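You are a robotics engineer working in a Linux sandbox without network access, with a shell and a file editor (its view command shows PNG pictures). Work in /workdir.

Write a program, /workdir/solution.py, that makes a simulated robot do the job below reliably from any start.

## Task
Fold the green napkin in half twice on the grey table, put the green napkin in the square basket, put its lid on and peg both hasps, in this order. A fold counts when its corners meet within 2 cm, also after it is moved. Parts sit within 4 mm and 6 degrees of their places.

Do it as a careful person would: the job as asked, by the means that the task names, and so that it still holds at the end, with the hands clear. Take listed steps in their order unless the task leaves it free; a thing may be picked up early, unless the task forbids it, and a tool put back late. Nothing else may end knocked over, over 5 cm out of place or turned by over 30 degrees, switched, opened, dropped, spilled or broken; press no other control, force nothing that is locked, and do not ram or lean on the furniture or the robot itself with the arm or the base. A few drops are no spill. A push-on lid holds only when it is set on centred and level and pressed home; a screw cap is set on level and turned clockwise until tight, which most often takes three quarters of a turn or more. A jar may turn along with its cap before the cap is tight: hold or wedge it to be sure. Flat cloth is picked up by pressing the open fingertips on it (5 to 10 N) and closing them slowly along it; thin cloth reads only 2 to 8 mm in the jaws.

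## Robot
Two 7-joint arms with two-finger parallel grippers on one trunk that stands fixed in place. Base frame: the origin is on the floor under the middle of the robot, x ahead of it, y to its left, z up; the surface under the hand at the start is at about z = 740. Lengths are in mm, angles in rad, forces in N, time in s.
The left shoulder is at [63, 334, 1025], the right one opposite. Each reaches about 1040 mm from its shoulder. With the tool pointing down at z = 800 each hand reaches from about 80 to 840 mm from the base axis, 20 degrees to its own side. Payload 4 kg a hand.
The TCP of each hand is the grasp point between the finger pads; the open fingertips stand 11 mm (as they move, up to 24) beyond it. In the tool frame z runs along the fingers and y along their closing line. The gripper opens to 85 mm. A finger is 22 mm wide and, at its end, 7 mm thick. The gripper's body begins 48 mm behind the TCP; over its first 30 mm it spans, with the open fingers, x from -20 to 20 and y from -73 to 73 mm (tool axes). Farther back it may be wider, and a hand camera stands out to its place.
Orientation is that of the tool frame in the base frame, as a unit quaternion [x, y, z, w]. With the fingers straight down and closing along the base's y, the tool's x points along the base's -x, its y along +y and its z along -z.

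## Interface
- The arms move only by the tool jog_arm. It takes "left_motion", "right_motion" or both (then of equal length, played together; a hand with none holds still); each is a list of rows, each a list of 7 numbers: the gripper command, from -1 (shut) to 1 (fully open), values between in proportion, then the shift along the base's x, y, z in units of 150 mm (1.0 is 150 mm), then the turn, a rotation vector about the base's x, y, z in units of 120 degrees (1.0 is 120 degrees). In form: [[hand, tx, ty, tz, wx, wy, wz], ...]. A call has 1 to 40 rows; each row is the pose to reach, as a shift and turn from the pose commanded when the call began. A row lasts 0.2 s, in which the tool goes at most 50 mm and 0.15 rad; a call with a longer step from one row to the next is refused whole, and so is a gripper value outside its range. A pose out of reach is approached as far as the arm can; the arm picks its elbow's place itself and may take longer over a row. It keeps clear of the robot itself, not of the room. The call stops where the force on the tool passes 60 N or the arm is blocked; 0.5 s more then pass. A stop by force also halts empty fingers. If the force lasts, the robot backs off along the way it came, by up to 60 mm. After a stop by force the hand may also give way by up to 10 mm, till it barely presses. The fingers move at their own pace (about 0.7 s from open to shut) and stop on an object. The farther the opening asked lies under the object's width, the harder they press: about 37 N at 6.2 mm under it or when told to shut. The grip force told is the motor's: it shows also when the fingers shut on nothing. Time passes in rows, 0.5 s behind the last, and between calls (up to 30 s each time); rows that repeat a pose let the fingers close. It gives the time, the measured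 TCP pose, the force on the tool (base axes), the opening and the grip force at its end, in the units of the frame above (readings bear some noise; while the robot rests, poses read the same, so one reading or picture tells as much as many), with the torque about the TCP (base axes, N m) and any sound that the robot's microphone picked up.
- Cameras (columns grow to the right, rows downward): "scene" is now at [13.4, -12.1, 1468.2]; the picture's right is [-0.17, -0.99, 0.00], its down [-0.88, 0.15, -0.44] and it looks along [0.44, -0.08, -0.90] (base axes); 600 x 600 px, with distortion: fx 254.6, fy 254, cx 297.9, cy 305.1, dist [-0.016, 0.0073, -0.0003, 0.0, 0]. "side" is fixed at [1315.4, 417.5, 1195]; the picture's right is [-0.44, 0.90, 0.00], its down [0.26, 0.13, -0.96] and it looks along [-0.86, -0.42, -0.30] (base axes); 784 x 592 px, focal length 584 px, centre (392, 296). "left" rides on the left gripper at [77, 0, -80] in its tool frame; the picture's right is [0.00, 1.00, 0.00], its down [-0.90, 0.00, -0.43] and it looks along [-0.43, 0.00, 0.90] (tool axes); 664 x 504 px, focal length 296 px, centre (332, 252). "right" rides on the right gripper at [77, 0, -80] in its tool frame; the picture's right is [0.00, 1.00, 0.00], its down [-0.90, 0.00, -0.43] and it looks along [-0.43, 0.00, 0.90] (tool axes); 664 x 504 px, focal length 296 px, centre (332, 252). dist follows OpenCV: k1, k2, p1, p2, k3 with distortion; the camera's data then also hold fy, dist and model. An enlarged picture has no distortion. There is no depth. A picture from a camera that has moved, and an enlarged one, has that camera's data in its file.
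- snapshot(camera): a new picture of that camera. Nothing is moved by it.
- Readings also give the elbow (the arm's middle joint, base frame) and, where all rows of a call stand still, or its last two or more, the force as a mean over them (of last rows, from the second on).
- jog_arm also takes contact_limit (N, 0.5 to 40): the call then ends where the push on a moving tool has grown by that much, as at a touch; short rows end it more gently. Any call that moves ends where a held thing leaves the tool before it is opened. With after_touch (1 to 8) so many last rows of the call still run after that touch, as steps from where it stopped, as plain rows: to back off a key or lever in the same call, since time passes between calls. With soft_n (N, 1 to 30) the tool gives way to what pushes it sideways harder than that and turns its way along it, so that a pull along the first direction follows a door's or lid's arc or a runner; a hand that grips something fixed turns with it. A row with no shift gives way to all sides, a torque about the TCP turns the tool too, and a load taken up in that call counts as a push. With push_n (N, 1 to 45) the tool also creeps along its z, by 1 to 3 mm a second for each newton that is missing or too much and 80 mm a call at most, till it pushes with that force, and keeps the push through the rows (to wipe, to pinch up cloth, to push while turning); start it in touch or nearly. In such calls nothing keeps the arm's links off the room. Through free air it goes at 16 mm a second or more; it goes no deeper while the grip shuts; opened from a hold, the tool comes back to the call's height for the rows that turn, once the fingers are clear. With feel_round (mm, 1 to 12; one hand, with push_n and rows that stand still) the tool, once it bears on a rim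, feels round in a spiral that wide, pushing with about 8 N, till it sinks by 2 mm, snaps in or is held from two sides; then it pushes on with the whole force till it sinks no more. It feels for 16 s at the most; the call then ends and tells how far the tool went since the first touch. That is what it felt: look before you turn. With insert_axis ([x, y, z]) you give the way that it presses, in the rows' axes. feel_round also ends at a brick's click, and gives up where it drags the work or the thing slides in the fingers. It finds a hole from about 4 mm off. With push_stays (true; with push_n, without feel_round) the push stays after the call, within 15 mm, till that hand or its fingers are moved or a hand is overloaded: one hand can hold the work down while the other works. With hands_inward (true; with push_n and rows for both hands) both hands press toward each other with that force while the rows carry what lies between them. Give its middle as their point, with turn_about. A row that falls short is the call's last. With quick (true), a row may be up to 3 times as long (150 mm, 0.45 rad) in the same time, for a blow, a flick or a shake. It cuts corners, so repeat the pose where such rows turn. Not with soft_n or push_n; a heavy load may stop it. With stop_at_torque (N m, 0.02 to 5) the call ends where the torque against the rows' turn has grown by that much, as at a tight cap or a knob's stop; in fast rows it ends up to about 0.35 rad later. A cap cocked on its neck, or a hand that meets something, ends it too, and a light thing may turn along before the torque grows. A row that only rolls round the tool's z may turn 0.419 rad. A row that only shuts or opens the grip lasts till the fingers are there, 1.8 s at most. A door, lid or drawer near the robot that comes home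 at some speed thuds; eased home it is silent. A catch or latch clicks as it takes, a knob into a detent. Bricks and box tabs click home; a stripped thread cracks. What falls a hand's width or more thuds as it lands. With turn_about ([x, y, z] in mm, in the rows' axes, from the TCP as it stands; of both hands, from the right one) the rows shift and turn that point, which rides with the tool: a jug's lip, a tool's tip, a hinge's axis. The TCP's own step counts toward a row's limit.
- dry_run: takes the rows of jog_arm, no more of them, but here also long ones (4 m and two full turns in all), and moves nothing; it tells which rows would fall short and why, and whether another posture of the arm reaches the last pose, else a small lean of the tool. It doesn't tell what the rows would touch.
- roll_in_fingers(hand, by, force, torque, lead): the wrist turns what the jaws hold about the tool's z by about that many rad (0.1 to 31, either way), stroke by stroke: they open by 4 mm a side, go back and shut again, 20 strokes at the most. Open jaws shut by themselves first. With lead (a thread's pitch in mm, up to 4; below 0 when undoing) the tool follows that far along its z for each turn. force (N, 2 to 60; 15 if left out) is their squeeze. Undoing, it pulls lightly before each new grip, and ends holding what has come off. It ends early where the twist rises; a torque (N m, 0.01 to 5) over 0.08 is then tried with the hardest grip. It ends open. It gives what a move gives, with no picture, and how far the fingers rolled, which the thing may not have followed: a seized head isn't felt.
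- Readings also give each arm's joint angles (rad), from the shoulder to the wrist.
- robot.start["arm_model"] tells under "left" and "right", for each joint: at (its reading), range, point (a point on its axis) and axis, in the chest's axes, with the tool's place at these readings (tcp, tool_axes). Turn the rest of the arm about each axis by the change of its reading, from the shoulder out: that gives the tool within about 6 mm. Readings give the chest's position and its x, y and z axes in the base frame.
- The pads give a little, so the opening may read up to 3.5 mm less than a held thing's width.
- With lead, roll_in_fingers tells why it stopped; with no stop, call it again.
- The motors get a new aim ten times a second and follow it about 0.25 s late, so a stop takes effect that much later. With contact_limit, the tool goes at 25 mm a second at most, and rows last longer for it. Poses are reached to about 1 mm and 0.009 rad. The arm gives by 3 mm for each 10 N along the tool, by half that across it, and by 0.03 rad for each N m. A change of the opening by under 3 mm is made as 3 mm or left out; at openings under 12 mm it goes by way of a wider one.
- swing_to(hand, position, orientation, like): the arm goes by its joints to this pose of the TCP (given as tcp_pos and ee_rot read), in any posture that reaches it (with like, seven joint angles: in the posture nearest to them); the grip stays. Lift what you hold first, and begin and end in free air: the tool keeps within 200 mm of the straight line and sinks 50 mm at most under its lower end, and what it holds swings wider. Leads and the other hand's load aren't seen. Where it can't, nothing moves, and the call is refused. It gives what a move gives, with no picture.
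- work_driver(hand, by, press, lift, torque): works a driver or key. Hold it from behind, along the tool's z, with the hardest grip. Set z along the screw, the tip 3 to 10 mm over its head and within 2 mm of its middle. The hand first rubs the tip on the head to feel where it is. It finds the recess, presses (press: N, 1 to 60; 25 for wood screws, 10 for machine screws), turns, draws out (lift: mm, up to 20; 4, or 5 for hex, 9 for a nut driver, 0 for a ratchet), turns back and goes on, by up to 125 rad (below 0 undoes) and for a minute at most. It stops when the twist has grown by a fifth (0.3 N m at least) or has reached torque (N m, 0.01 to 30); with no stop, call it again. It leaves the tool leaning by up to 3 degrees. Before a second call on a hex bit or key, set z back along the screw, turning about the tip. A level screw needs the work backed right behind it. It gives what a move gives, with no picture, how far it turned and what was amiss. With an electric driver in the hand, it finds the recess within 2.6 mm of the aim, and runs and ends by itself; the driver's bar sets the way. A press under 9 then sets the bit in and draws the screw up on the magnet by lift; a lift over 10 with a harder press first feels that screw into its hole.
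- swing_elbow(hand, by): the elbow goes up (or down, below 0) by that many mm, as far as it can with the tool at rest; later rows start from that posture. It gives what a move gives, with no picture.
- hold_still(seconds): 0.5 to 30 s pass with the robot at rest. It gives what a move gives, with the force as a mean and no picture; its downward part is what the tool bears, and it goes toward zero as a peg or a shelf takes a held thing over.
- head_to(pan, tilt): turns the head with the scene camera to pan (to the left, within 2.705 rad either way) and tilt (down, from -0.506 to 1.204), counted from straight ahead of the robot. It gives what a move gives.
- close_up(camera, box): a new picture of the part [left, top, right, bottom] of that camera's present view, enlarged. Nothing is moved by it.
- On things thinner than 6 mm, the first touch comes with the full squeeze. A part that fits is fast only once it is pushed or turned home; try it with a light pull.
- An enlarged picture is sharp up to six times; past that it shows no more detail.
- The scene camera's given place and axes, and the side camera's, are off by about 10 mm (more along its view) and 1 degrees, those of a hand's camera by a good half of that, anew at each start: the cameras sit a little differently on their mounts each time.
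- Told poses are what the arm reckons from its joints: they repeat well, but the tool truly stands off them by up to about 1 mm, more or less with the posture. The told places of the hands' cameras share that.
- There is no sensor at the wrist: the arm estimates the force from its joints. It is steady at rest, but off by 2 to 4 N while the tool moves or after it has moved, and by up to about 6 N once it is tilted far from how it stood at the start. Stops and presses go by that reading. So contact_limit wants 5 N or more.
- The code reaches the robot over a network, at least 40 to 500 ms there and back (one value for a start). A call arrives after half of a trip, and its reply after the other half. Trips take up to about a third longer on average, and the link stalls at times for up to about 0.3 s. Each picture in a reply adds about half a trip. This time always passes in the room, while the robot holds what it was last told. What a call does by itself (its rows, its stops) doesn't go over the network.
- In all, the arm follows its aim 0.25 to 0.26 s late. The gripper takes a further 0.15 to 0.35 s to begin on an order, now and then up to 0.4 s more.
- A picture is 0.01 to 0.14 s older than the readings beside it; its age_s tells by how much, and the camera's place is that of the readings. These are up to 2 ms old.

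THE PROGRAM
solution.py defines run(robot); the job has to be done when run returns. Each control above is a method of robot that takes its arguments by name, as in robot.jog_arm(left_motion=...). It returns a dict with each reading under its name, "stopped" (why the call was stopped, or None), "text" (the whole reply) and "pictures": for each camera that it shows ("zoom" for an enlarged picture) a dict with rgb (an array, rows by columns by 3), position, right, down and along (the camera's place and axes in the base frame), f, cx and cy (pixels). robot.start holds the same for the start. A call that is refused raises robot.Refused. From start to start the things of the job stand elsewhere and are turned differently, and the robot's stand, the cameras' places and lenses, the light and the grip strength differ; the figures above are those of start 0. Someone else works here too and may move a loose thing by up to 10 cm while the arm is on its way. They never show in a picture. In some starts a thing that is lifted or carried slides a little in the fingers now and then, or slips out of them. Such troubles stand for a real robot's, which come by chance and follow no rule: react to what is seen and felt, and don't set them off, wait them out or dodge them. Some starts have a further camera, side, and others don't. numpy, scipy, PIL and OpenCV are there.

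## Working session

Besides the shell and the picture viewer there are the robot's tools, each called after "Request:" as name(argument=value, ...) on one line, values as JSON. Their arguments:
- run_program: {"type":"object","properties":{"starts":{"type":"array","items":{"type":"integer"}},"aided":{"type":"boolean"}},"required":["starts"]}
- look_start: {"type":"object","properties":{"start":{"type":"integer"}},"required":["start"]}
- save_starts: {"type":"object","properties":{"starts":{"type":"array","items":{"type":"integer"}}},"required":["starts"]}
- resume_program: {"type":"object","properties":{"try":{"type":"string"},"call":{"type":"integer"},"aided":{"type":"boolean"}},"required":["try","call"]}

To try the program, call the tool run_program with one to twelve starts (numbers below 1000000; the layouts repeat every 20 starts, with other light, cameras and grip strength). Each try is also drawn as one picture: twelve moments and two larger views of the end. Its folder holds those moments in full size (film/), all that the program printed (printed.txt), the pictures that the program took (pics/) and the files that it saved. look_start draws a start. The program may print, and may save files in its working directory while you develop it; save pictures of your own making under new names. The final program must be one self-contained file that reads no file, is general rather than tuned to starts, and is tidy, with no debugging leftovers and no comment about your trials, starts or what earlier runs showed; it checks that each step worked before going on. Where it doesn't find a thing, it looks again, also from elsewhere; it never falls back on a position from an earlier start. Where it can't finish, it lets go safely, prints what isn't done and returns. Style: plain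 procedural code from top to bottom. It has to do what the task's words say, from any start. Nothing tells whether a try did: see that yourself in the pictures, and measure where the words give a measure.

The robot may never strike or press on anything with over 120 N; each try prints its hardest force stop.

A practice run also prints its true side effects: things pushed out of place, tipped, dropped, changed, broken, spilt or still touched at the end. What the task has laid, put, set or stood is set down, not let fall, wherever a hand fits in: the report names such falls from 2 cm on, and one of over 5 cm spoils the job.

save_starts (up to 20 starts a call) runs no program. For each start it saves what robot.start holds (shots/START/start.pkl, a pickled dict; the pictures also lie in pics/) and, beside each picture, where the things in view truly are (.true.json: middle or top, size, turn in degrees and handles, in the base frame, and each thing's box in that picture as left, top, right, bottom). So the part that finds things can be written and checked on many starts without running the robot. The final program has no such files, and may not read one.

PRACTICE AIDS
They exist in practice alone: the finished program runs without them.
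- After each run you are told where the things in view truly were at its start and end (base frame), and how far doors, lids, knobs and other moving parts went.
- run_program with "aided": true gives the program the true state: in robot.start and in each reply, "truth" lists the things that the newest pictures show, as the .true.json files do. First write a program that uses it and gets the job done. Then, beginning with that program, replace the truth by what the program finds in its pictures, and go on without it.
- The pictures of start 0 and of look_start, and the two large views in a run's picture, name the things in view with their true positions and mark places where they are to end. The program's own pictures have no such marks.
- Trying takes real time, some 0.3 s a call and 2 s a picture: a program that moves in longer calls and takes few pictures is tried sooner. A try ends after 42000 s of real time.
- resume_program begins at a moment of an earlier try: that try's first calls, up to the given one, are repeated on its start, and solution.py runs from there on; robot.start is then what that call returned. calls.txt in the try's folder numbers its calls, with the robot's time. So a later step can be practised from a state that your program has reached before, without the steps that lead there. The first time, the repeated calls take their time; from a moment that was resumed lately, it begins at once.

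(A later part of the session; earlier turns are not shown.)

```bash
cd /workdir; for f in src/chain3.py src/exp19.py src/exp22.py src/exp24.py src/exp12.py src/exp4.py tools/mk.sh tools/ld.py tools/l6.py tools/mont.py tools/crop.py tools/fake.py tools/t_fake.py tools/sum3.py; do echo "#### $f"; cat $f; done
```

```text
#### src/chain3.py
V = {}
DICE = np.random.default_rng(1)
def C():
    return np.array(tr()['own_corners'])
def see(robot, tag, cam='right', hands=HANDS):
    snap(robot, cam, tag=tag)
    log('##', tag, 't=%.0f' % now['t'], ' '.join('%.1f/%.0f' % (gap(h), now[h + '_grasp_force']) for h in hands), C().round().astype(int).tolist() if tr() else None, tr() and tr()['top_z'])
def pose_of(name):
    t = tr(name=name); return P(*t['centre'][:2]), np.radians(t['yaw'] + 90)
def to_flat(robot, limit, fix_ears):
    k = V['k']
    for h in HANDS: camera_error[h] = np.array(CALS[k][h])
    lid = pose_of('plaited lid'); basket = pose_of('plaited basket'); nap = P(*tr()['centre'][:2]); pegs = [t['centre'] for t in trs('basket peg')]
    near = tr(name='grey table')['top'][0] - 345
    for h in HANDS:
        stand(robot, h, P(480, SIDE[h] * 260, 1090), tool(0, (-0.2, 0)))
    lane = max([p[:, 1].max() for p in outlines([basket])] + [p[1] + 30 for p in pegs]) + 215
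    for attempt in range(3):
        snap(robot, 'left'); lid = pose_of('plaited lid')
        park = P(max(lid[0][0], 420), lane + 180 + 35 + 118)
        turn = nearest(-lid[1], 0, np.pi)
        if np.linalg.norm(lid[0] - park) < 10 and abs(turn) < 0.1: break
        move(robot, left=[(at(lid[0], 860), tool(-turn / 2 + 0.3), 60)]); snap(robot, 'left', tag='knob'); lid = pose_of('plaited lid')
        move(robot, left=[(at(lid[0], 830),), (at(lid[0], 781),), (None, None, 0)])
        move(robot, left=[(at(lid[0], 795),), (at(park, 795),), (None, tool(turn / 2 + 0.3))]); move(robot, left=[(at(park, 778),)], contact_limit=6)
        move(robot, left=[(None, None, 60), (at(where('left'), 900),)])
    snap(robot, 'right'); basket = pose_of('plaited basket')
    things = [(lid, 752), (basket, 800)]
    V.update(lane=lane, near=near, things=things, basket=basket)
    y, ahead, fixes, areas = nap[1], 0, 0, []
    for it in range(14):
        rim = survey(robot, y, things)
        misfit(rim, NAPKIN, NAPKIN)
        c = corners_of(rim)
        sizes = np.linalg.norm(c - np.roll(c, 1, 0), axis=1) - NAPKIN
        stray = max(abs(inside(rim, p)) for i in range(4) for p in np.linspace(c[i - 1], c[i], 21)[3:-3])
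        if ahead and np.abs(sizes[1::2]).max() < 20 and np.abs(sizes[::2]).max() < 29 and stray < 9:
            ears = [e for e in ears_of(rim) if e[0] > 8.5]
            log('TRUE', np.linalg.norm(C() - np.roll(C(), 1, 0), axis=1).round())
            if not ears or fixes >= 3 or now['t'] > limit: break
            fixes += 1
            for ear in ears: turn_out(robot, *ear, lane)
            continue
        if now['t'] > limit + 30: return
        areas.append(area(rim) / NAPKIN ** 2)
        hold = None
        if len(areas) >= 3 and max(areas[-3:]) < 0.56 and min(areas[-2:]) > 0.36:
            hold, way = tip_hold(rim, [lid, basket], near, True); areas = []; log('DEEP')
        if not hold: hold, way = edge_hold(rim, P(ahead, 0) if ahead or it > 1 else None, [lid, basket], near)
        if not hold: hold, way = tip_hold(rim, [lid, basket], near)
        if not hold: log('NO HOLD'); continue
        if V['flip'] and not ahead: way = -way
        if spread(robot, hold, way, lane, near): y, fixes, ahead = lane, 0, way
    else: return
    for held, free in ((0, 3), (1, 2)) if ahead > 0 else ((3, 0), (2, 1)):
        c[held] = c[free] + NAPKIN * unit(heading(c[held] - c[free]))
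    return c
#### src/exp19.py
def watch(robot, hand, xy, side):
    move(robot, **{hand: [(at(xy + P(-20, side * 360), 960), tool(0, (0, side * 0.55)), 85)]})
def run(robot):
    note(robot.start); V['k'] = layout_of(robot); v = STARTS.index(V['k'])
    V.update(flip=v % 2, dwell=0 if v % 2 else 3, fix=[(30, 44), (20, 50), (45, 50)], fixes=v // 2, scoop=[(35, 0, 0), (48, 0, 0), (40, 5, 0), (50, 0, 1)][v // 3], top=[825, 845, 830][v % 3], tilt=[0.35, 0.55][v // 2 % 2])
    log('layout', V)
    c = to_flat(robot, 190, True)
    if c is None: return
    lane, things = V['lane'], V['things']
    hold, end, line, way = middle_hold(c, (19, 19)), P(480, lane), np.pi / 2, P(-1, 0)
    if not pinch(robot, hold, 52): return
    snap(robot, 'left', tag='1shutL')
    lay(robot, hold, end, line, way, 260, 930, '1'); snap(robot, 'left', tag='1laidL')
    centre, out, radius = end + 20 * way, -unit(line), hold['span'] / 2
    set_free(robot, ['left'])
    watch(robot, 'left', centre - 90 * way, 1)
    see(robot, 'FOLD1', 'left')
    roll(robot, 'right', centre, out, -way, radius, V['tilt'], np.linspace(0, np.pi, 25)[1:]); see(robot, 'ROLL%02d' % (V['tilt'] * 10), 'left'); snap(robot, 'right', tag='own')
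    set_free(robot, ['right'])
    move(robot, right=[(at(where('right') - (0, 70, 0), 900),)])
    rim = survey(robot, lane + 85, things, 'fold2'); see(robot, 'FOLD2'); misfit(rim, NAPKIN / 2, NAPKIN / 2)
    if area(rim) > 1.7 * 179 ** 2: return
    c = corners_of(rim)
    hold = dict(middle=(c[1] + c[2]) / 2, span=0, line=heading(c[1] - c[2]), inward=('right',), hands=('right',), splay=0)
    move(robot, left=[(P(540, lane + 260, 980), tool(0, (0, 0.8)), 85)])
    inward = unit(hold['line'] + np.pi / 2)
    if not scoop(robot, hold, inward, *V['scoop']): return
    length = ((c[0] + c[3]) / 2 - (c[1] + c[2]) / 2) @ inward - V['scoop'][0]
    haul(robot, hold, V['basket'], length, V['top'])
    move(robot, right=[(at(V['basket'][0] - (60, 0), 980), tool(0), 85)]); see(robot, 'END')
STARTS = [0, 1, 3, 4, 6, 8, 9, 10, 12, 13, 16, 19]
#### src/exp22.py
def haul(robot, hold, basket, way, top, last):
    centre = basket[0]
    start, gate = hold["middle"], centre - 200 * way
    reach = np.linalg.norm(gate - start)
    first = unit(hold["line"] - np.pi / 2)
    knots = np.array([start, start + reach / 4 * first, gate - reach / 3 * way, gate])
    path = [(np.array([(1 - s) ** 3, 3 * s * (1 - s) ** 2, 3 * s * s * (1 - s), s ** 3]) @ knots, 741 + (top - 741) * min(1, s + 0.2)) for s in np.linspace(0, 1, 9)[1:]]
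    path += [(centre + d * way, z) for d, z in ((-160, top), (-120, top), (-80, top - 5), (-40, 800), (0, 785), (50, 768), (last, 753))]
    tail, rows = start - 110 * first, []
    for middle, z in path:
        ahead = heading(middle - tail)
        tail = middle - 110 * unit(ahead)
        rows.append(pair(hold, z, middle=middle, line=ahead + np.pi / 2))
    see(robot, 'Tshut')
    carry(robot, rows[:4], speed=150); see(robot, 'Tdrag', 'left')
    carry(robot, rows[4:8], speed=150); move(robot, left=[(at(centre + (0, 400), 980), tool(0, (0, 0.8)))]); see(robot, 'Tgate', 'left')
    carry(robot, rows[8:12], speed=120); see(robot, 'Trim', 'left')
    carry(robot, rows[12:], speed=120); see(robot, 'Tin', 'left')
    way = unit(ahead)
    stroke(robot, hold, [(at(way * w / 2, 0), w) for w in (14, 20, 24, 24, 24)] + [(at(way * 12, z), 24) for z in (25, 50, 80, 120)])
def run(robot):
    note(robot.start)
    grip.update(left=50, right=50)
    V.update(TRIAL)
    snap(robot, 'left'); see(robot, 'FOLD2'); y = tr()['centre'][1]
    V['k'] = k = V['start']
    for h in HANDS: camera_error[h] = np.array(CALS[k][h])
    basket = pose_of('plaited basket'); snap(robot, 'left'); lid = pose_of('plaited lid')
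    rim = survey(robot, y, [(lid, 752), (basket, 800)], 'fold2'); misfit(rim, NAPKIN / 2, NAPKIN / 2)
    c = corners_of(rim)
    inward = unit(heading(c[0] - c[2]))
    tip = rim[np.argmin(rim @ inward)]
    log('corner', c[2], tip)
    hold = dict(middle=c[2] + ((tip - c[2]) @ inward) * inward, span=0, line=heading(inward) - np.pi / 2, inward=('right',), hands=('right',), splay=0)
    move(robot, left=[(P(540, y + 175, 1000), tool(0, (0, 0.6)), 85)])
    if not scoop(robot, hold, inward, *V['scoop']): return
    haul(robot, hold, basket, unit(nearest(basket[1] + np.pi / 4, V['way'], np.pi / 2)), V['top'], V['last'])
    move(robot, right=[(at(basket[0] - (80, 0), 980), tool(0), 85)]); see(robot, 'END')
#### src/exp24.py
def haul(robot, hold, basket, way, top, last):
    centre = basket[0]; yaw = nearest(basket[1], 0, np.pi / 2)
    start, first = hold["middle"], unit(hold["line"] - np.pi / 2)
    see(robot, 'Tshut')
    path = [(start, 765)] + [(centre + u * unit(yaw) + v * unit(yaw + np.pi / 2), z) for u, v, z in V['path']]
    tail, rows = start - 110 * first, []
    for middle, z in path:
        ahead = heading(middle - tail)
        tail = middle - 110 * unit(ahead)
        rows.append(pair(hold, z, middle=middle, line=ahead + np.pi / 2))
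    move(robot, left=[(at(centre + (0, 480), 980), tool(0, (0, 0.7)))])
    carry(robot, rows[:-5], speed=150); see(robot, 'Tgate', 'left')
    for n in range(5):
        carry(robot, [rows[n - 5]], speed=120); see(robot, 'Trim%d' % n, 'left')
    way = unit(ahead)
    stroke(robot, hold, [(at(way * w / 2, 0), w) for w in (14, 20, 20, 20)] + [(at(way * 10, z), 20) for z in (25, 50, 80, 120)])
def run(robot):
    note(robot.start)
    grip.update(left=50, right=50)
    V.update(TRIAL)
    snap(robot, 'left'); see(robot, 'FOLD2'); y = tr()['centre'][1]
    V['k'] = k = V['start']
    for h in HANDS: camera_error[h] = np.array(CALS[k][h])
    basket = pose_of('plaited basket'); snap(robot, 'left'); lid = pose_of('plaited lid')
    rim = survey(robot, y, [(lid, 752), (basket, 800)], 'fold2'); misfit(rim, NAPKIN / 2, NAPKIN / 2)
    c = corners_of(rim)
    inward = unit(heading(c[0] - c[2]))
    tip = rim[np.argmin(rim @ inward)]
    log('corner', c[2], tip)
    hold = dict(middle=c[2] + ((tip - c[2]) @ inward) * inward, span=0, line=heading(inward) - np.pi / 2, inward=('right',), hands=('right',), splay=0)
    move(robot, left=[(P(540, y + 175, 1000), tool(0, (0, 0.6)), 85)])
    if not scoop(robot, hold, inward, *V['scoop']): return
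    haul(robot, hold, basket, unit(nearest(basket[1] + np.pi / 4, V['way'], np.pi / 2)), V['top'], V['last'])
    move(robot, right=[(at(basket[0] - (80, 0), 980), tool(0), 85)]); see(robot, 'END')
#### src/exp12.py
V = {}
DICE = np.random.default_rng(1)
def corners_log(tag):
    t = tr()
    if not t: return log('##', tag, 'unseen')
    c = np.array(t['own_corners']); d = np.linalg.norm(c[:, None] - c, axis=2)
    log('##', tag, 't=%.0f' % now['t'], c.astype(int).tolist(), 'open', t['lies_open'], 'top', t['top_z'], 'dist', np.sort(d[np.triu_indices(4, 1)]).round().astype(int).tolist())
def see(robot, tag):
    rep(tag); snap(robot, 'right' if tag[0] != '1' else 'left', tag=tag); corners_log(tag)
def calibrate(robot, targets):
    pics = {h: [] for h in HANDS}
    for d, z, yaw in [((-70, 0), 1050, 0), ((0, 70), 980, -1.2), ((30, 0), 920, 0), ((0, -70), 980, 1.3)]:
        move(robot, **{h: [(at(targets[h][0] + np.array(d) * (1, SIDE[h]), z), tool(yaw * SIDE[h]))] for h in HANDS})
        for h in HANDS: pics[h].append(snap(robot, h, tag='cal'))
    for h in HANDS:
        camera_error[h], good, total = mount_error(pics[h], *targets[h]); log('CAL', h, camera_error[h].round(3), good, total)
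def pose_of(name):
    t = tr(name=name); return P(*t['centre'][:2]), np.radians(t['yaw'] + 90)
def run(robot):
    note(robot.start)
    k = layout_of(robot)
    v = STARTS.index(k)
    V.update(pre1=[0.03, 0.2][v // 4 % 2], **[dict(W=52, slow=False), dict(W=85, slow=False), dict(W=52, slow=True), dict(W=68, slow=True)][v % 4])
    log('layout', k, V)
    lid = pose_of('plaited lid'); basket = pose_of('plaited basket'); nap = P(*tr()['centre'][:2]); pegs = [t['centre'] for t in trs('basket peg')]
    near = tr(name='grey table')['top'][0] - 345
    for h in HANDS:
        stand(robot, h, P(480, SIDE[h] * 260, 1090), tool(0, (-0.2, 0)))
    calibrate(robot, {'left': (lid[0], 752), 'right': (basket[0], 745)})
    lane = max([p[:, 1].max() for p in outlines([basket])] + [p[1] + 30 for p in pegs]) + 215
    for attempt in range(3):
        snap(robot, 'left'); lid = pose_of('plaited lid')
        park = P(max(lid[0][0], 420), lane + 180 + 35 + 118)
        turn = nearest(-lid[1], 0, np.pi)
        if np.linalg.norm(lid[0] - park) < 10 and abs(turn) < 0.1: break
        move(robot, left=[(at(lid[0], 860), tool(-turn / 2 + 0.3), 60)]); snap(robot, 'left', tag='knob'); lid = pose_of('plaited lid')
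        move(robot, left=[(at(lid[0], 830),), (at(lid[0], 781),), (None, None, 0)])
        move(robot, left=[(at(lid[0], 795),), (at(park, 795),), (None, tool(turn / 2 + 0.3))]); move(robot, left=[(at(park, 778),)], contact_limit=6); rep('lid down', ['left'])
        move(robot, left=[(None, None, 60), (at(where('left'), 900),)])
    snap(robot, 'right'); basket = pose_of('plaited basket')
    things = [(lid, 752), (basket, 800)]
    y, ahead, fixes = nap[1], 0, 0
    for it in range(12):
        rim = survey(robot, y, things); corners_log('survey %d' % it)
        misfit(rim, NAPKIN, NAPKIN)
        c = corners_of(rim)
        sizes = np.linalg.norm(c - np.roll(c, 1, 0), axis=1) - NAPKIN
        stray = max(abs(inside(rim, p)) for i in range(4) for p in np.linspace(c[i - 1], c[i], 21)[3:-3])
        if ahead and np.abs(sizes[1::2]).max() < 20 and np.abs(sizes[::2]).max() < 29 and stray < 9:
            ears = [e for e in ears_of(rim) if e[0] > 8.5]
            if not ears or fixes >= 3: break
            fixes += 1
            for ear in ears: turn_out(robot, *ear, lane)
            continue
        if now['t'] > LIMIT: return
        hold, ahead = edge_hold(rim, P(ahead, 0) if it else None, [lid, basket], near)
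        if not hold: hold, ahead = tip_hold(rim, [lid, basket], near)
        if not hold: log('NO HOLD'); continue
        spread(robot, hold, ahead, lane, near)
        y, fixes = lane, 0
    else: return
    for held, free in ((0, 3), (1, 2)) if ahead > 0 else ((3, 0), (2, 1)):
        c[held] = c[free] + NAPKIN * unit(heading(c[held] - c[free]))
    x = max(near + 60, 340) + 160
    if not fold(robot, middle_hold(c, (19, 19), ['right']), P(x, lane + 125), 0, 280, '1', 52, False, V['pre1']): return
    rim = survey(robot, lane + 40, things, 'fold1'); corners_log('FOLD1'); misfit(rim, NAPKIN, NAPKIN / 2)
    if not fold(robot, middle_hold(corners_of(rim), (24, 29)), P(440, np.clip(0, lane - 65, lane + 65)), np.pi / 2, 290, '2', V['W'], V['slow'], 0.2): return
    rim = survey(robot, np.clip(0, lane - 65, lane + 65), things, 'fold2'); corners_log('FOLD2'); misfit(rim, NAPKIN / 2, NAPKIN / 2)
    if area(rim) > 1.35 * 179 ** 2: return
    if not stow(robot, corners_of(rim), basket): return
    move(robot, left=[(P(480, lane + 100, 1000), tool(1.2))], right=[(at(basket[0], 950), tool(0))])
    snap(robot, 'right', tag='end'); corners_log('END')
STARTS = [0, 1, 3, 4, 6, 8, 9, 10, 12, 13, 16, 19]
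LIMIT = 200
#### src/exp4.py
def show(name):
    for t in trs(name): log('      ', name, t['centre'], t['yaw'], t['tilt'], t['foot_top_z'])
def look(robot, hand, xy, z, yaw, tag, lean=(0, 0)):
    move(robot, **{hand: [(at(xy, z), tool(yaw, lean))]})
    return snap(robot, hand, tag=tag)
def run(robot):
    note(robot.start)
    k = layout_of(robot)
    v = [0, 2, 4, 5, 7, 11, 12, 14, 15, 16, 17, 19].index(k)
    err = [0, 1.5, 3, 4.5][v % 4]; yerr = np.radians([0, 1, 2][v // 4]); ed = unit(v * 1.1)
    log('layout', k, err, yerr)
    lid = tr(name='plaited lid'); nap = P(*tr()['centre'][:2]); bas = tr(name='plaited basket'); tab = tr(name='grey table')['top']
    for h in HANDS:
        stand(robot, h, P(480, SIDE[h] * 260, 1090), tool(0, (-0.2, 0)))
    for h in HANDS: snap(robot, h, tag='first')
    snap(robot, 'scene', tag='first')
    lp = P(*lid['centre'][:2]); bp = P(*bas['centre'][:2])
    T = {'left': lp, 'right': bp}
    for i, (d, z, yaw) in enumerate([((0, 0), 1000, -1.4), ((0, 0), 900, 0), ((0, 0), 1000, 1.4), ((-40, 0), 1090, 0)]):
        move(robot, **{h: [(at(T[h] + d, z), tool(yaw * SIDE[h]))] for h in HANDS})
        for h in HANDS: snap(robot, h, tag='cal%d' % i)
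    rep('calibrated')
    # left hand brings the lid to the middle
    lid = tr(name='plaited lid') or lid
    snap(robot, 'scene', tag='s'); lid = tr(name='plaited lid'); bas = tr(name='plaited basket'); lp = P(*lid['centre'][:2]); bp = P(*bas['centre'][:2])
    turn = nearest(np.radians(bas['yaw'] - lid['yaw']), 0, np.pi)
    look(robot, 'left', lp, 860, -turn / 2, 'knob'); show('plaited lid')
    lp = P(*tr(name='plaited lid')['centre'][:2])
    move(robot, left=[(at(lp, 781), None, 60), (None, None, 0)]); rep('knob', ['left'])
    mid = P(480, tab[1] + 150)
    move(robot, left=[(at(lp, 860),), (at(lp + (0, 20), 860), tool(turn / 2))]); snap(robot, 'left', tag='heldlid'); show('plaited lid')
    nap = P(*tr()['centre'][:2]) if tr() else nap
    mid = P(max(470, 0), min(tab[1] + 380, 235))
    mid = P(380, 235) if tab[1] + 400 > 235 else P(400, tab[1] + 400)
    move(robot, left=[(at(mid, 860),), (at(mid, 800),)])
    move(robot, left=[(at(mid, 776),)], contact_limit=6); rep('lid down', ['left'])
    move(robot, left=[(None, None, 60), (at(mid, 900),), (P(450, 500, 1000), tool(0), 85)])
    look(robot, 'right', mid, 880, 0.6, 'knob'); show('plaited lid')
    lid = tr(name='plaited lid'); lp = P(*lid['centre'][:2])
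    turn = nearest(np.radians(bas['yaw'] - lid['yaw']), 0, np.pi)
    y0 = nearest(np.radians(lid['yaw']), 0.2, np.pi / 2)
    move(robot, right=[(at(lp, 830), tool(y0), 60), (at(lp, 781),), (None, None, 0)]); rep('knob', ['right'])
    move(robot, right=[(at(lp, 865),)]); snap(robot, 'right', tag='heldlid'); show('plaited lid')
    move(robot, right=[(at(bp, 865), tool(y0 + turn + yerr))]); snap(robot, 'right', tag='overbasket'); show('plaited lid')
    snap(robot, 'scene', tag='s'); show('plaited lid'); show('plaited basket')
    bas = tr(name='plaited basket'); bp = P(*bas['centre'][:2])
    move(robot, right=[(at(bp + err * ed, 850),)])
    move(robot, right=[(at(bp + err * ed, 825),)], contact_limit=6); rep('lid touch', ['right'])
    snap(robot, 'right', tag='touch'); show('plaited lid'); show('plaited basket')
    r = play(robot, {'right': [(where('right'), facing('right'), 0)] * 3}, push_n=10, feel_round=5); rep('lid felt', ['right']); log(r['text'][:420])
    snap(robot, 'right', tag='felt'); show('plaited lid'); show('plaited basket')
    move(robot, right=[(None, None, 60), (where('right') + 140 * UP, None, 60)])
    snap(robot, 'right', tag='lidon'); show('plaited lid'); show('plaited basket')
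    snap(robot, 'scene', tag='s')
    pegs = [P(*t['centre'][:2]) for t in trs('basket peg')]
    bas = tr(name='plaited basket'); bp = P(*bas['centre'][:2])
    for j, (peg, s) in enumerate(zip(pegs, (1, -1))):
        hole = bp + s * 135 * unit(np.radians(bas['yaw'] + 90))
        best = None
        for lean in (0, 0.15, 0.3, 0.45):
            picks = [a for a in np.arange(-1.8, 1.9, 0.3) if reaches('right', at(peg, 786), tool(a + bearing('right', peg), lean * unit(a + bearing('right', peg))))]
            puts = [a for a in np.arange(-1.8, 1.9, 0.3) if all(reaches('right', at(hole, z), tool(a + bearing('right', hole), lean * unit(a + bearing('right', hole)))) for z in (830, 880))]
            if picks and puts: break
        a, b = min(picks, key=abs) + bearing('right', peg), min(puts, key=abs) + bearing('right', hole)
        ra, rb = tool(a, lean * unit(a)), tool(b, lean * unit(b))
        log('peg', peg, 'hole', hole, 'lean', lean, a, b)
        move(robot, right=[(at(hole, 900), rb, 50)]); snap(robot, 'right', tag='hole')
        move(robot, right=[(at(peg, 900), ra, 50), (at(peg, 860),)]); snap(robot, 'right', tag='peg'); show('basket peg')
        peg = min((P(*t['centre'][:2]) for t in trs('basket peg')), key=lambda p: np.linalg.norm(p - peg), default=peg)
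        aim = at(peg, 772) - 14 * ra.apply(UP)
        move(robot, right=[(aim + 30 * UP,), (aim,), (None, None, 0)]); rep('peg gripped', ['right'])
        off = where('right') - at(peg, 740)
        off = (rb * ra.inv()).apply(off)
        move(robot, right=[(aim + 100 * UP,), (at(hole, 840) + off, rb)]); snap(robot, 'right', tag='heldpeg'); show('basket peg')
        e = [0, 1.2, 2.4, 3.5][(v + j) % 4] * unit(v + 2 * j)
        move(robot, right=[(at(hole + e, 814) + off,)])
        move(robot, right=[(at(hole + e, 778) + off,)], contact_limit=6); rep('peg touch e=%.1f tip z %.1f' % (np.linalg.norm(e), where('right')[2] - off[2]), ['right'])
        r = play(robot, {'right': [(where('right'), facing('right'), 0)] * 3}, push_n=10, feel_round=4, insert_axis=[0, 0, -1]); rep('peg felt tip z %.1f' % (where('right')[2] - off[2]), ['right']); log(r['text'][:420])
        move(robot, right=[(None, None, 45), (where('right') + 70 * UP, None, 45)])
        snap(robot, 'right', tag='pegin'); show('basket peg'); show('plaited lid'); show('plaited basket')
    look(robot, 'right', bp, 1000, 0, 'end')
    rep('end')
#### tools/mk.sh
#!/bin/bash
# mk.sh exp "TRIAL dict"
cd /workdir; cat src/lib3.py src/dbg.py src/cloth5.py src/cals.py src/chain3.py src/$1.py > solution.py; echo "TRIAL = $2" >> solution.py; python -m py_compile solution.py
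#### tools/ld.py
import pickle,cv2,numpy as np,glob,sys
sys.path.insert(0,'/workdir/tools')
from mont import mont
def load(f):
    f=glob.glob(f)[0] if '*' in f else f
    f=f.rsplit('.',1)[0]
    pic,now=pickle.load(open(f+'.pkl','rb'))
    pic['rgb']=cv2.imread(f+'.jpg')[...,::-1].copy()
    return pic,now
def tr(now,name='green napkin'):
    for t in now.get('truth',[]):
        if t['name']==name: return t
#### tools/l6.py
import sys; sys.path.insert(0,'/workdir/tools')
from ld import *
import pickle
exec(open('/workdir/src/lib3.py').read().replace('now = {}',''))
CAL=pickle.load(open('/workdir/v/cal006.pkl','rb'))
S=[0,2,4,5,7,11,12,14,15,16,17,19]
def get(s,pat,n=0):
    f=sorted(glob.glob(f'/workdir/runs/006_start{s}/p*{pat}.jpg'))[n]
    pic,now=load(f); h='left' if '_left_' in f else 'right'
    return corrected(pic,CAL[s,h]),now
#### tools/mont.py
import sys,cv2,numpy as np
def mont(ims,cols,w=None,labels=None):
    ims=[cv2.imread(i) if isinstance(i,str) else i for i in ims]
    ims=[i if i.ndim==3 else cv2.cvtColor(i,cv2.COLOR_GRAY2BGR) for i in ims]
    if w: ims=[cv2.resize(i,(w,int(i.shape[0]*w/i.shape[1])),interpolation=cv2.INTER_AREA if w<i.shape[1] else cv2.INTER_CUBIC) for i in ims]
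    H=max(i.shape[0] for i in ims);W=max(i.shape[1] for i in ims)
    rows=(len(ims)+cols-1)//cols
    o=np.zeros((rows*H,cols*W,3),np.uint8)
    for k,i in enumerate(ims):
        y,x=k//cols*H,k%cols*W
        o[y:y+i.shape[0],x:x+i.shape[1]]=i
        if labels: 
            cv2.putText(o,str(labels[k]),(x+4,y+16),0,.5,(0,0,0),3);cv2.putText(o,str(labels[k]),(x+4,y+16),0,.5,(255,255,255),1)
    return o
if __name__=='__main__':
    out,cols,w=sys.argv[1],int(sys.argv[2]),int(sys.argv[3])
    fs=sys.argv[4:]
    cv2.imwrite(out,mont(fs,cols,w,[f[-32:] for f in fs]))
#### tools/crop.py
import sys; sys.path.insert(0,'/workdir/tools')
from ld import *
ims=[]
for f in sys.argv[3:]:
    pic,now=load(f)
    c=np.array(tr(now)['centre'])
    d=c-pic['position']; u=pic['cx']+pic['f']*d@pic['right']/(d@pic['along']); v=pic['cy']+pic['f']*d@pic['down']/(d@pic['along'])
    s=int(sys.argv[2])
    ims.append(cv2.resize(cv2.getRectSubPix(pic['rgb'],(s,s),(u,v))[...,::-1],(400,400),interpolation=cv2.INTER_CUBIC))
cv2.imwrite('/workdir/v/a.jpg',mont(ims,int(sys.argv[1]),None,[f[-28:-4] for f in sys.argv[3:]]))
#### tools/fake.py
"""A kinematic stand-in for the robot: checks rows, reach and plain errors."""
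import numpy as np, pickle
from scipy.spatial.transform import Rotation as R
class Refused(Exception): pass
class Fake:
    Refused=Refused
    def __init__(s,k,truth=None):
        s.start=pickle.load(open(f'/workdir/shots/{k}/start.pkl','rb')); s.st={k:v for k,v in s.start.items()}; s.st['stopped']=None
        if truth: s.st['truth']=s.start['truth']=truth
        s.bad=[]
    def out(s): return dict(s.st)
    def jog_arm(s,**kw):
        n=[len(kw[k]) for k in kw if k.endswith('_motion')]; assert len(set(n))==1 and 1<=n[0]<=40,n
        for h,sg in (('left',1),('right',-1)):
            m=kw.get(h+'_motion')
            if not m: continue
            p0=np.array(s.st[h+'_tcp_pos'],float); r0=R.from_quat(s.st[h+'_ee_rot']); p,r=p0,r0
            for row in m:
                q=p0+150*np.array(row[1:4]); t=R.from_rotvec(np.radians(120)*np.array(row[4:]))*r0
                assert np.linalg.norm(q-p)<=50 and (t*r.inv()).magnitude()<=0.15,(h,np.linalg.norm(q-p),(t*r.inv()).magnitude())
                p,r=q,t; S=np.array([60,335*sg,1025]); d=np.linalg.norm(p-309.5*r.apply([0,0,1])-S)
                x=r.apply([1,0,0]); dy=(np.arctan2(x[1],x[0])-np.arctan2(*(p-S)[1::-1])+np.pi)%(2*np.pi)-np.pi
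                if not 250<d<732 or (abs(dy)>2.8 and s.st['t']>3): s.bad.append((h,round(s.st['t'],1),p.round().tolist(),round(d),round(dy,2)))
            s.st[h+'_tcp_pos']=p.round(1).tolist(); s.st[h+'_ee_rot']=r.as_quat().tolist(); s.st[h+'_gripper_width']=max(2.3,(m[-1][0]+1)*42.5)
        s.st['t']+=0.2*n[0]+0.7
        return s.out()
    def swing_to(s,hand,position,orientation,like=None):
        s.st[hand+'_tcp_pos']=position; s.st[hand+'_ee_rot']=orientation; s.st['t']+=3; return s.out()
    def hold_still(s,seconds): s.st['t']+=seconds; return s.out()
    def snapshot(s,camera): return s.out()
#### tools/t_fake.py
import sys,os,json; sys.path.insert(0,'/workdir/tools'); os.chdir('/tmp')
from fake import *
exec(open('/workdir/solution.py').read())
snap=lambda *a,**k:None
see=lambda *a,**k:None
def rimof(c,y,a,b):
    q=square(c,y,a,b); return np.concatenate([np.linspace(q[i-1],q[i],200) for i in range(4)])
for k in STARTS:
    T=json.load(open(f'/workdir/shots/{k}/pics/000_scene.true.json'))['things']
    r=Fake(k,T); note(r.start)
    basket=pose_of('plaited basket'); near = tr(name='grey table')['top'][0] - 345
    lane = max([p[:, 1].max() for p in outlines([basket])]) + 215
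    def home(y): move(r, **{h: [(at(P(480,y) + (0, SIDE[h] * 130), 1050), tool(SIDE[h] * np.pi / 2), 50)] for h in HANDS})
    def to_flat(robot,*a):
        for h in HANDS: stand(r,h,P(480, SIDE[h] * 260, 1090), tool(0, (-0.2, 0)))
        home(lane); V.update(lane=lane,things=[],basket=basket,near=near)
        return corners_of(rimof(P(500,lane),0.05,358,358))
    def survey(robot,y,*a):
        home(y); return rimof(P(545,y),0,179,179)
    run(r)
    print(k,round(lane),V.get('way'),round(r.st['t']),len(r.bad),r.bad[::max(1,len(r.bad)//3)])
#### tools/sum3.py
import re,sys,json,glob,numpy as np
run=sys.argv[1]; part=sys.argv[2]
J=lambda a:str(np.round(a).astype(int).tolist()).replace(' ','').replace('],[',' ').replace('[','').replace(']','')
for s in sys.argv[3:] or sorted((d.split('start')[1] for d in glob.glob(f'/workdir/runs/{run}_start*')),key=int):
    L=open(f'/workdir/runs/{run}_start{s}/log.txt').read().split('\n'); out=[]; order=None; folding=False
    for i,l in enumerate(L):
        if l.startswith('layout'): print('==',s,re.sub(r"['{} ]",'',l[7:])[:150] if 'v' in part else '',end=' ')
        if l.startswith('## 1shut'): folding=True
        if 'f' in part and not folding:
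            if l.startswith('MISFIT'): out.append(re.search(r'area 0?([\d.]+)',l)[1][:-1])
            if l.startswith('EARS'): out.append('E'+l[5:].replace(' ',''))
            if l.startswith('TRUE'): out.append('T'+re.sub(r'[ .]+',',',l[6:-2].strip()))
            if l.startswith('AIR'): out.append('a'+'/'.join(re.findall(r'\d+',re.findall(r'\[[^\]]*\]',l)[2])))
            if l.startswith('FIX'): out.append('x'+l.split()[-1][:-2])
            if l.startswith(('DEEP','NO HOLD')): out.append(l)
            if l.startswith('PINCH'): out.append('p'+'/'.join(re.findall(r' w([\d.]+)',l)))
        m=re.match(r'## (\w+) t=(\d+) (\S+ \S+) (\[\[.*\]\]) (\S+)',l)
        if m and 't' in part:
            c=np.array(json.loads(m[4]),float); t=m[1]
            d=np.linalg.norm(c[:,None]-c,axis=2)
            if t=='1shut':
                far=np.argsort(-c[:,0])[:2]; nr=np.argsort(-c[:,0])[2:]
                order=[far[np.argmax(c[far,1])],nr[np.argmax(c[nr,1])],nr[np.argmin(c[nr,1])],far[np.argmin(c[far,1])]]
                order=[order[1],order[0],order[3],order[2]]; out.append('order'+J(order))
            elif t=='FOLD1': out.append('F1 %s %s'%(J((c[order[1]]-c[order[0]])[:2]),J((c[order[2]]-c[order[3]])[:2])))
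            elif t[0]!='1': out.append('\n     %-6s %3.0f [%s] %s top%d'%(t,d.max(),J((c[order]-c[order[0]])[1:]),m[3] if t[0]=='T' else '',float(m[5])-740))
        if ('stopped' in l and 'as was asked' not in l and 'left the tool' not in l) or ('SHORT' in l and float(re.search(r'\[\s*(\S+)',l)[1])>12): out.append('!'+l[:70])
    print(' '.join(out))
```

```bash
cd /workdir; ls runs | tr '\n' ' '; ls runs/006_start0; du -sh runs; df -h . | tail -1; cat runs/006_start0/log.txt | head -70
```

```text
002_start0 003_start0 003_start3 003_start9 004_start0 004_start1 004_start10 004_start11 004_start2 004_start3 004_start4 004_start5 004_start6 004_start7 004_start8 004_start9 005_start0 005_start1 005_start10 005_start11 005_start13 005_start15 005_start3 005_start4 005_start6 005_start7 005_start8 005_start9 006_start0 006_start11 006_start12 006_start14 006_start15 006_start16 006_start17 006_start19 006_start2 006_start4 006_start5 006_start7 007_start0 007_start1 007_start10 007_start12 007_start13 007_start16 007_start19 007_start3 007_start4 007_start6 007_start8 007_start9 008_start0 009_start0 010_start0 011_start0 012_start0 013_start0 014_start0 015_start0 016_start0 017_start0 018_start0 019_start0 020_start0 021_start0 022_start0 022_start1 022_start10 022_start12 022_start13 022_start16 022_start19 022_start3 022_start4 022_start6 022_start8 022_start9 024_start13 024_start26 024_start29 024_start33 024_start46 024_start49 024_start6 024_start66 024_start69 024_start86 024_start89 024_start9 025_start0 025_start1 025_start10 025_start12 025_start13 025_start16 025_start19 025_start3 025_start4 025_start6 025_start8 025_start9 026_start3 027_start8 028_start0 028_start1 028_start10 028_start12 028_start13 028_start16 028_start19 028_start3 028_start4 028_start6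 028_start8 028_start9 029_start0 029_start1 029_start10 029_start12 029_start13 029_start16 029_start19 029_start3 029_start4 029_start6 029_start8 029_start9 030_start0 030_start1 030_start10 030_start12 030_start13 030_start16 030_start19 030_start3 030_start4 030_start6 030_start8 030_start9 031_start0 031_start10 031_start12 031_start13 031_start19 031_start4 031_start6 031_start9 032_start0 032_start13 032_start26 032_start33 032_start4 032_start46 032_start53 032_start6 033_start0 033_start1 033_start10 033_start12 033_start13 033_start16 033_start19 033_start3 033_start4 033_start6 033_start8 033_start9 034_start0 035_start0 036_start0 037_start0 038_start0 039_start0 040_start0 041_start0 042_start0 043_start0 calls.txt
film
film.png
log.txt
p01_left_first.jpg
p01_left_first.pkl
p02_right_first.jpg
p02_right_first.pkl
p03_scene_first.jpg
p03_scene_first.pkl
p04_left_cal0.jpg
p04_left_cal0.pkl
p05_right_cal0.jpg
p05_right_cal0.pkl
p06_left_cal1.jpg
p06_left_cal1.pkl
p07_right_cal1.jpg
p07_right_cal1.pkl
p08_left_cal2.jpg
p08_left_cal2.pkl
p09_right_cal2.jpg
p09_right_cal2.pkl
p10_left_cal3.jpg
p10_left_cal3.pkl
p11_right_cal3.jpg
p11_right_cal3.pkl
p12_scene_s.jpg
p12_scene_s.pkl
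p13_left_knob.jpg
p13_left_knob.pkl
p14_left_heldlid.jpg
p14_left_heldlid.pkl
p15_right_knob.jpg
p15_right_knob.pkl
p16_right_heldlid.jpg
p16_right_heldlid.pkl
p17_right_overbasket.jpg
p17_right_overbasket.pkl
p18_scene_s.jpg
p18_scene_s.pkl
p19_right_touch.jpg
p19_right_touch.pkl
p20_right_felt.jpg
p20_right_felt.pkl
p21_right_lidon.jpg
p21_right_lidon.pkl
p22_scene_s.jpg
p22_scene_s.pkl
p23_right_hole.jpg
p23_right_hole.pkl
p24_right_peg.jpg
p24_right_peg.pkl
p25_right_heldpeg.jpg
p25_right_heldpeg.pkl
p26_right_pegin.jpg
p26_right_pegin.pkl
p27_right_hole.jpg
p27_right_hole.pkl
p28_right_peg.jpg
p28_right_peg.pkl
p29_right_heldpeg.jpg
p29_right_heldpeg.pkl
p30_right_pegin.jpg
p30_right_pegin.pkl
p31_right_end.jpg
p31_right_end.pkl
pics
printed.txt
solution.py
3.2G	runs
/dev/vda        252G  5.0G   77G   7% /
layout 0 0 0.0
    p01_left_first [[519, -17, 741], [460, -105, 741], [591, -159, 741], [664, 84, 741]] 0.33 807.0
    p02_right_first [[519, -17, 741], [460, -105, 741], [591, -159, 741], [664, 84, 741]] 0.33 807.0
    p03_scene_first [[519, -17, 741], [460, -105, 741], [591, -159, 741], [664, 84, 741]] 0.33 807.0
    p04_left_cal0 [[519, -17, 741], [460, -105, 741], [591, -159, 741], [664, 84, 741]] 0.33 807.0
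    p05_right_cal0 [[519, -17, 741], [460, -105, 741], [591, -159, 741], [664, 84, 741]] 0.33 807.0
    p06_left_cal1 [[519, -17, 741], [460, -105, 741], [591, -159, 741], [664, 84, 741]] 0.33 807.0
    p07_right_cal1 [[519, -17, 741], [460, -105, 741], [591, -159, 741], [664, 84, 741]] 0.33 807.0
    p08_left_cal2 [[519, -17, 741], [460, -105, 741], [591, -159, 741], [664, 84, 741]] 0.33 807.0
    p09_right_cal2 [[519, -17, 741], [460, -105, 741], [591, -159, 741], [664, 84, 741]] 0.33 807.0
    p10_left_cal3 [[519, -17, 741], [460, -105, 741], [591, -159, 741], [664, 84, 741]] 0.33 807.0
    p11_right_cal3 [[519, -17, 741], [460, -105, 741], [591, -159, 741], [664, 84, 741]] 0.33 807.0
calibrated t=28.7 wall=75 l [432.6, 315.5, 1090.5] F[0, -3, 2] w85.1 g0 q3 0.0 q7 -0.0 | r [509.7, -334.6, 1089.1] F[0, 0, -2] w85.1 g0 q3 0.0 q7 0.0
    p12_scene_s [[519, -17, 741], [460, -105, 741], [591, -159, 741], [664, 84, 741]] 0.33 807.0
    p13_left_knob [[519, -17, 741], [460, -105, 741], [591, -159, 741], [664, 84, 741]] 0.33 807.0
       plaited lid [472.0, 316.0, 759.0] -21.0 0 [740.0, 778.0]
knob t=33.2 wall=88 l [472.0, 316.3, 781.4] F[0, -2, 1] w25.5 g37 q3 0.1 q7 -0.4
    p14_left_heldlid [[519, -17, 741], [460, -105, 741], [591, -159, 741], [664, 84, 741]] 0.33 807.0
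       plaited lid [472.0, 336.0, 837.0] -77.0 1 [816.0, 858.0]
stopped stopped in row 1 (left hand): the force on the tool changed by as much as was asked; the commanded pose now li
lid down t=39.2 wall=114 l [379.9, 234.6, 781.0] F[1, -3, 1] w25.5 g36 q3 -0.1 q7 0.0
    p15_right_knob [[519, -17, 741], [460, -105, 741], [591, -159, 741], [664, 84, 741]] 0.33 807.0
       plaited lid [380.0, 235.0, 759.0] -77.0 0 [740.0, 778.0]
knob t=50.3 wall=154 r [379.7, 235.3, 780.5] F[1, -1, 1] w26.0 g36 q3 -0.1 q7 -0.9
    p16_right_heldlid [[519, -17, 741], [460, -105, 741], [591, -159, 741], [664, 84, 741]] 0.33 807.0
       plaited lid [379.0, 236.0, 842.0] -77.0 0 [823.0, 861.0]
    p17_right_overbasket [[519, -17, 741], [460, -105, 741], [591, -159, 741], [664, 84, 741]] 0.33 807.0
       plaited lid [551.0, -334.0, 843.0] -78.0 0 [824.0, 863.0]
    p18_scene_s [[519, -17, 741], [460, -105, 741], [591, -159, 741], [664, 84, 741]] 0.33 807.0
       plaited lid [551.0, -335.0, 844.0] -78.0 0 [824.0, 863.0]
       plaited basket [550.0, -334.0, 770.0] -77.0 0 [740.0, 800.0]
stopped stopped in row 1 (right hand): the force on the tool changed by as much as was asked; the commanded pose now l
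lid touch t=57.3 wall=180 r [549.2, -333.6, 832.6] F[0, 0, -1] w26.0 g37 q3 -0.1 q7 0.1
    p19_right_touch [[519, -17, 741], [460, -105, 741], [591, -159, 741], [664, 84, 741]] 0.33 807.0
       plaited lid [550.0, -333.0, 811.0] -78.0 0 [792.0, 830.0]
       plaited basket [550.0, -334.0, 770.0] -77.0 0 [740.0, 800.0]
lid felt t=74.6 wall=254 r [552.2, -339.0, 829.0] F[3, 1, 6] w25.5 g37 q3 -0.1 q7 0.2
t: 74.6
left_tcp_pos: [450.4, 500.3, 1000.3]
left_ee_rot: [1.0, -0.001, -0.002, -0.002]
left_contact_force: [-0.7, -1.8, -1.5]
left_mean force: [-0.81, -1.79, -1.42]
left_wrist_torque: [0.18, -0.01, -0.01]
left_gripper_width: 85.1
left_grasp_force: 0.0
left_joint angles: [-0.353, 0.321, 0.079, 1.621, -0.021, 1.201, 0.436]
left_elbow: [182.9, 380.9, 1424.1]
right_tcp_pos: [552.2, -339.0, 829.0]
right_ee_rot: [0.993, 0
    p20_right_felt [[519, -17, 741], [460, -105, 741], [591, -159, 741], [664, 84, 741]] 0.33 807.0
       plaited lid [552.0, -339.0, 811.0] -78.0 0 [792.0, 830.0]
       plaited basket [552.0, -340.0, 770.0] -78.0 0 [740.0, 800.0]
SHORT right [6.07 0.  ] [ 552. -339.  969.] [-0.131, 0.494, -0.164, 1.482, 0.082, 1.164, 0.188]
    p21_right_lidon [[519, -17, 741], [460, -105, 741], [591, -159, 741], [664, 84, 741]] 0.33 807.0
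       plaited lid [552.0, -339.0, 811.0] -78.0 0 [792.0, 830.0]
       plaited basket [552.0, -340.0, 770.0] -78.0 0 [740.0, 800.0]
    p22_scene_s [[519, -17, 741], [460, -105, 741], [591, -159, 741], [664, 84, 741]] 0.33 807.0
peg [ 317. -258.] hole [ 684.0499261  -311.93192174] lean 0 0.2910997791413756 0.03694829373178469
    p23_right_hole [[519, -17, 741], [460, -105, 741], [591, -159, 741], [664, 84, 741]] 0.33 807.0
    p24_right_peg [[519, -17, 741], [460, -105, 741], [591, -159, 741], [664, 84, 741]] 0.33 807.0
       basket peg [317.0, -258.0, 760.0] -106.0 0 [740.0, 780.0]
       basket peg [328.0, -425.0, 760.0] -88.0 0 [740.0, 780.0]
peg gripped t=86.3 wall=291 r [317.2, -258.1, 786.1] F[-1, 0, 0] w22.3 g36 q3 -0.1 q7 -0.2
    p25_right_heldpeg [[519, -17, 741], [460, -105, 741], [591, -159, 741], [664, 84, 741]] 0.33 807.0
       basket peg [684.0, -311.0, 860.0] -120.0 0 [840.0, 880.0]
       basket peg [328.0, -425.0, 760.0] -88.0 0 [740.0, 780.0]
stopped stopped in row 1 (right hand): the force on the tool changed by as much as was asked; the commanded pose now l
peg touch e=0.0 tip z 782.8 t=92.5 wall=313 r [684.8, -312.0, 828.9] F[-1, 1, 0] w22.3 g37 q3 -0.1 q7 -0.0
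peg felt tip z 782.9 t=109.7 wall=387 r [686.0, -312.2, 829.0] F[2, -2, 6] w22.3 g37 q3 -0.1 q7 -0.0
t: 109.7
```

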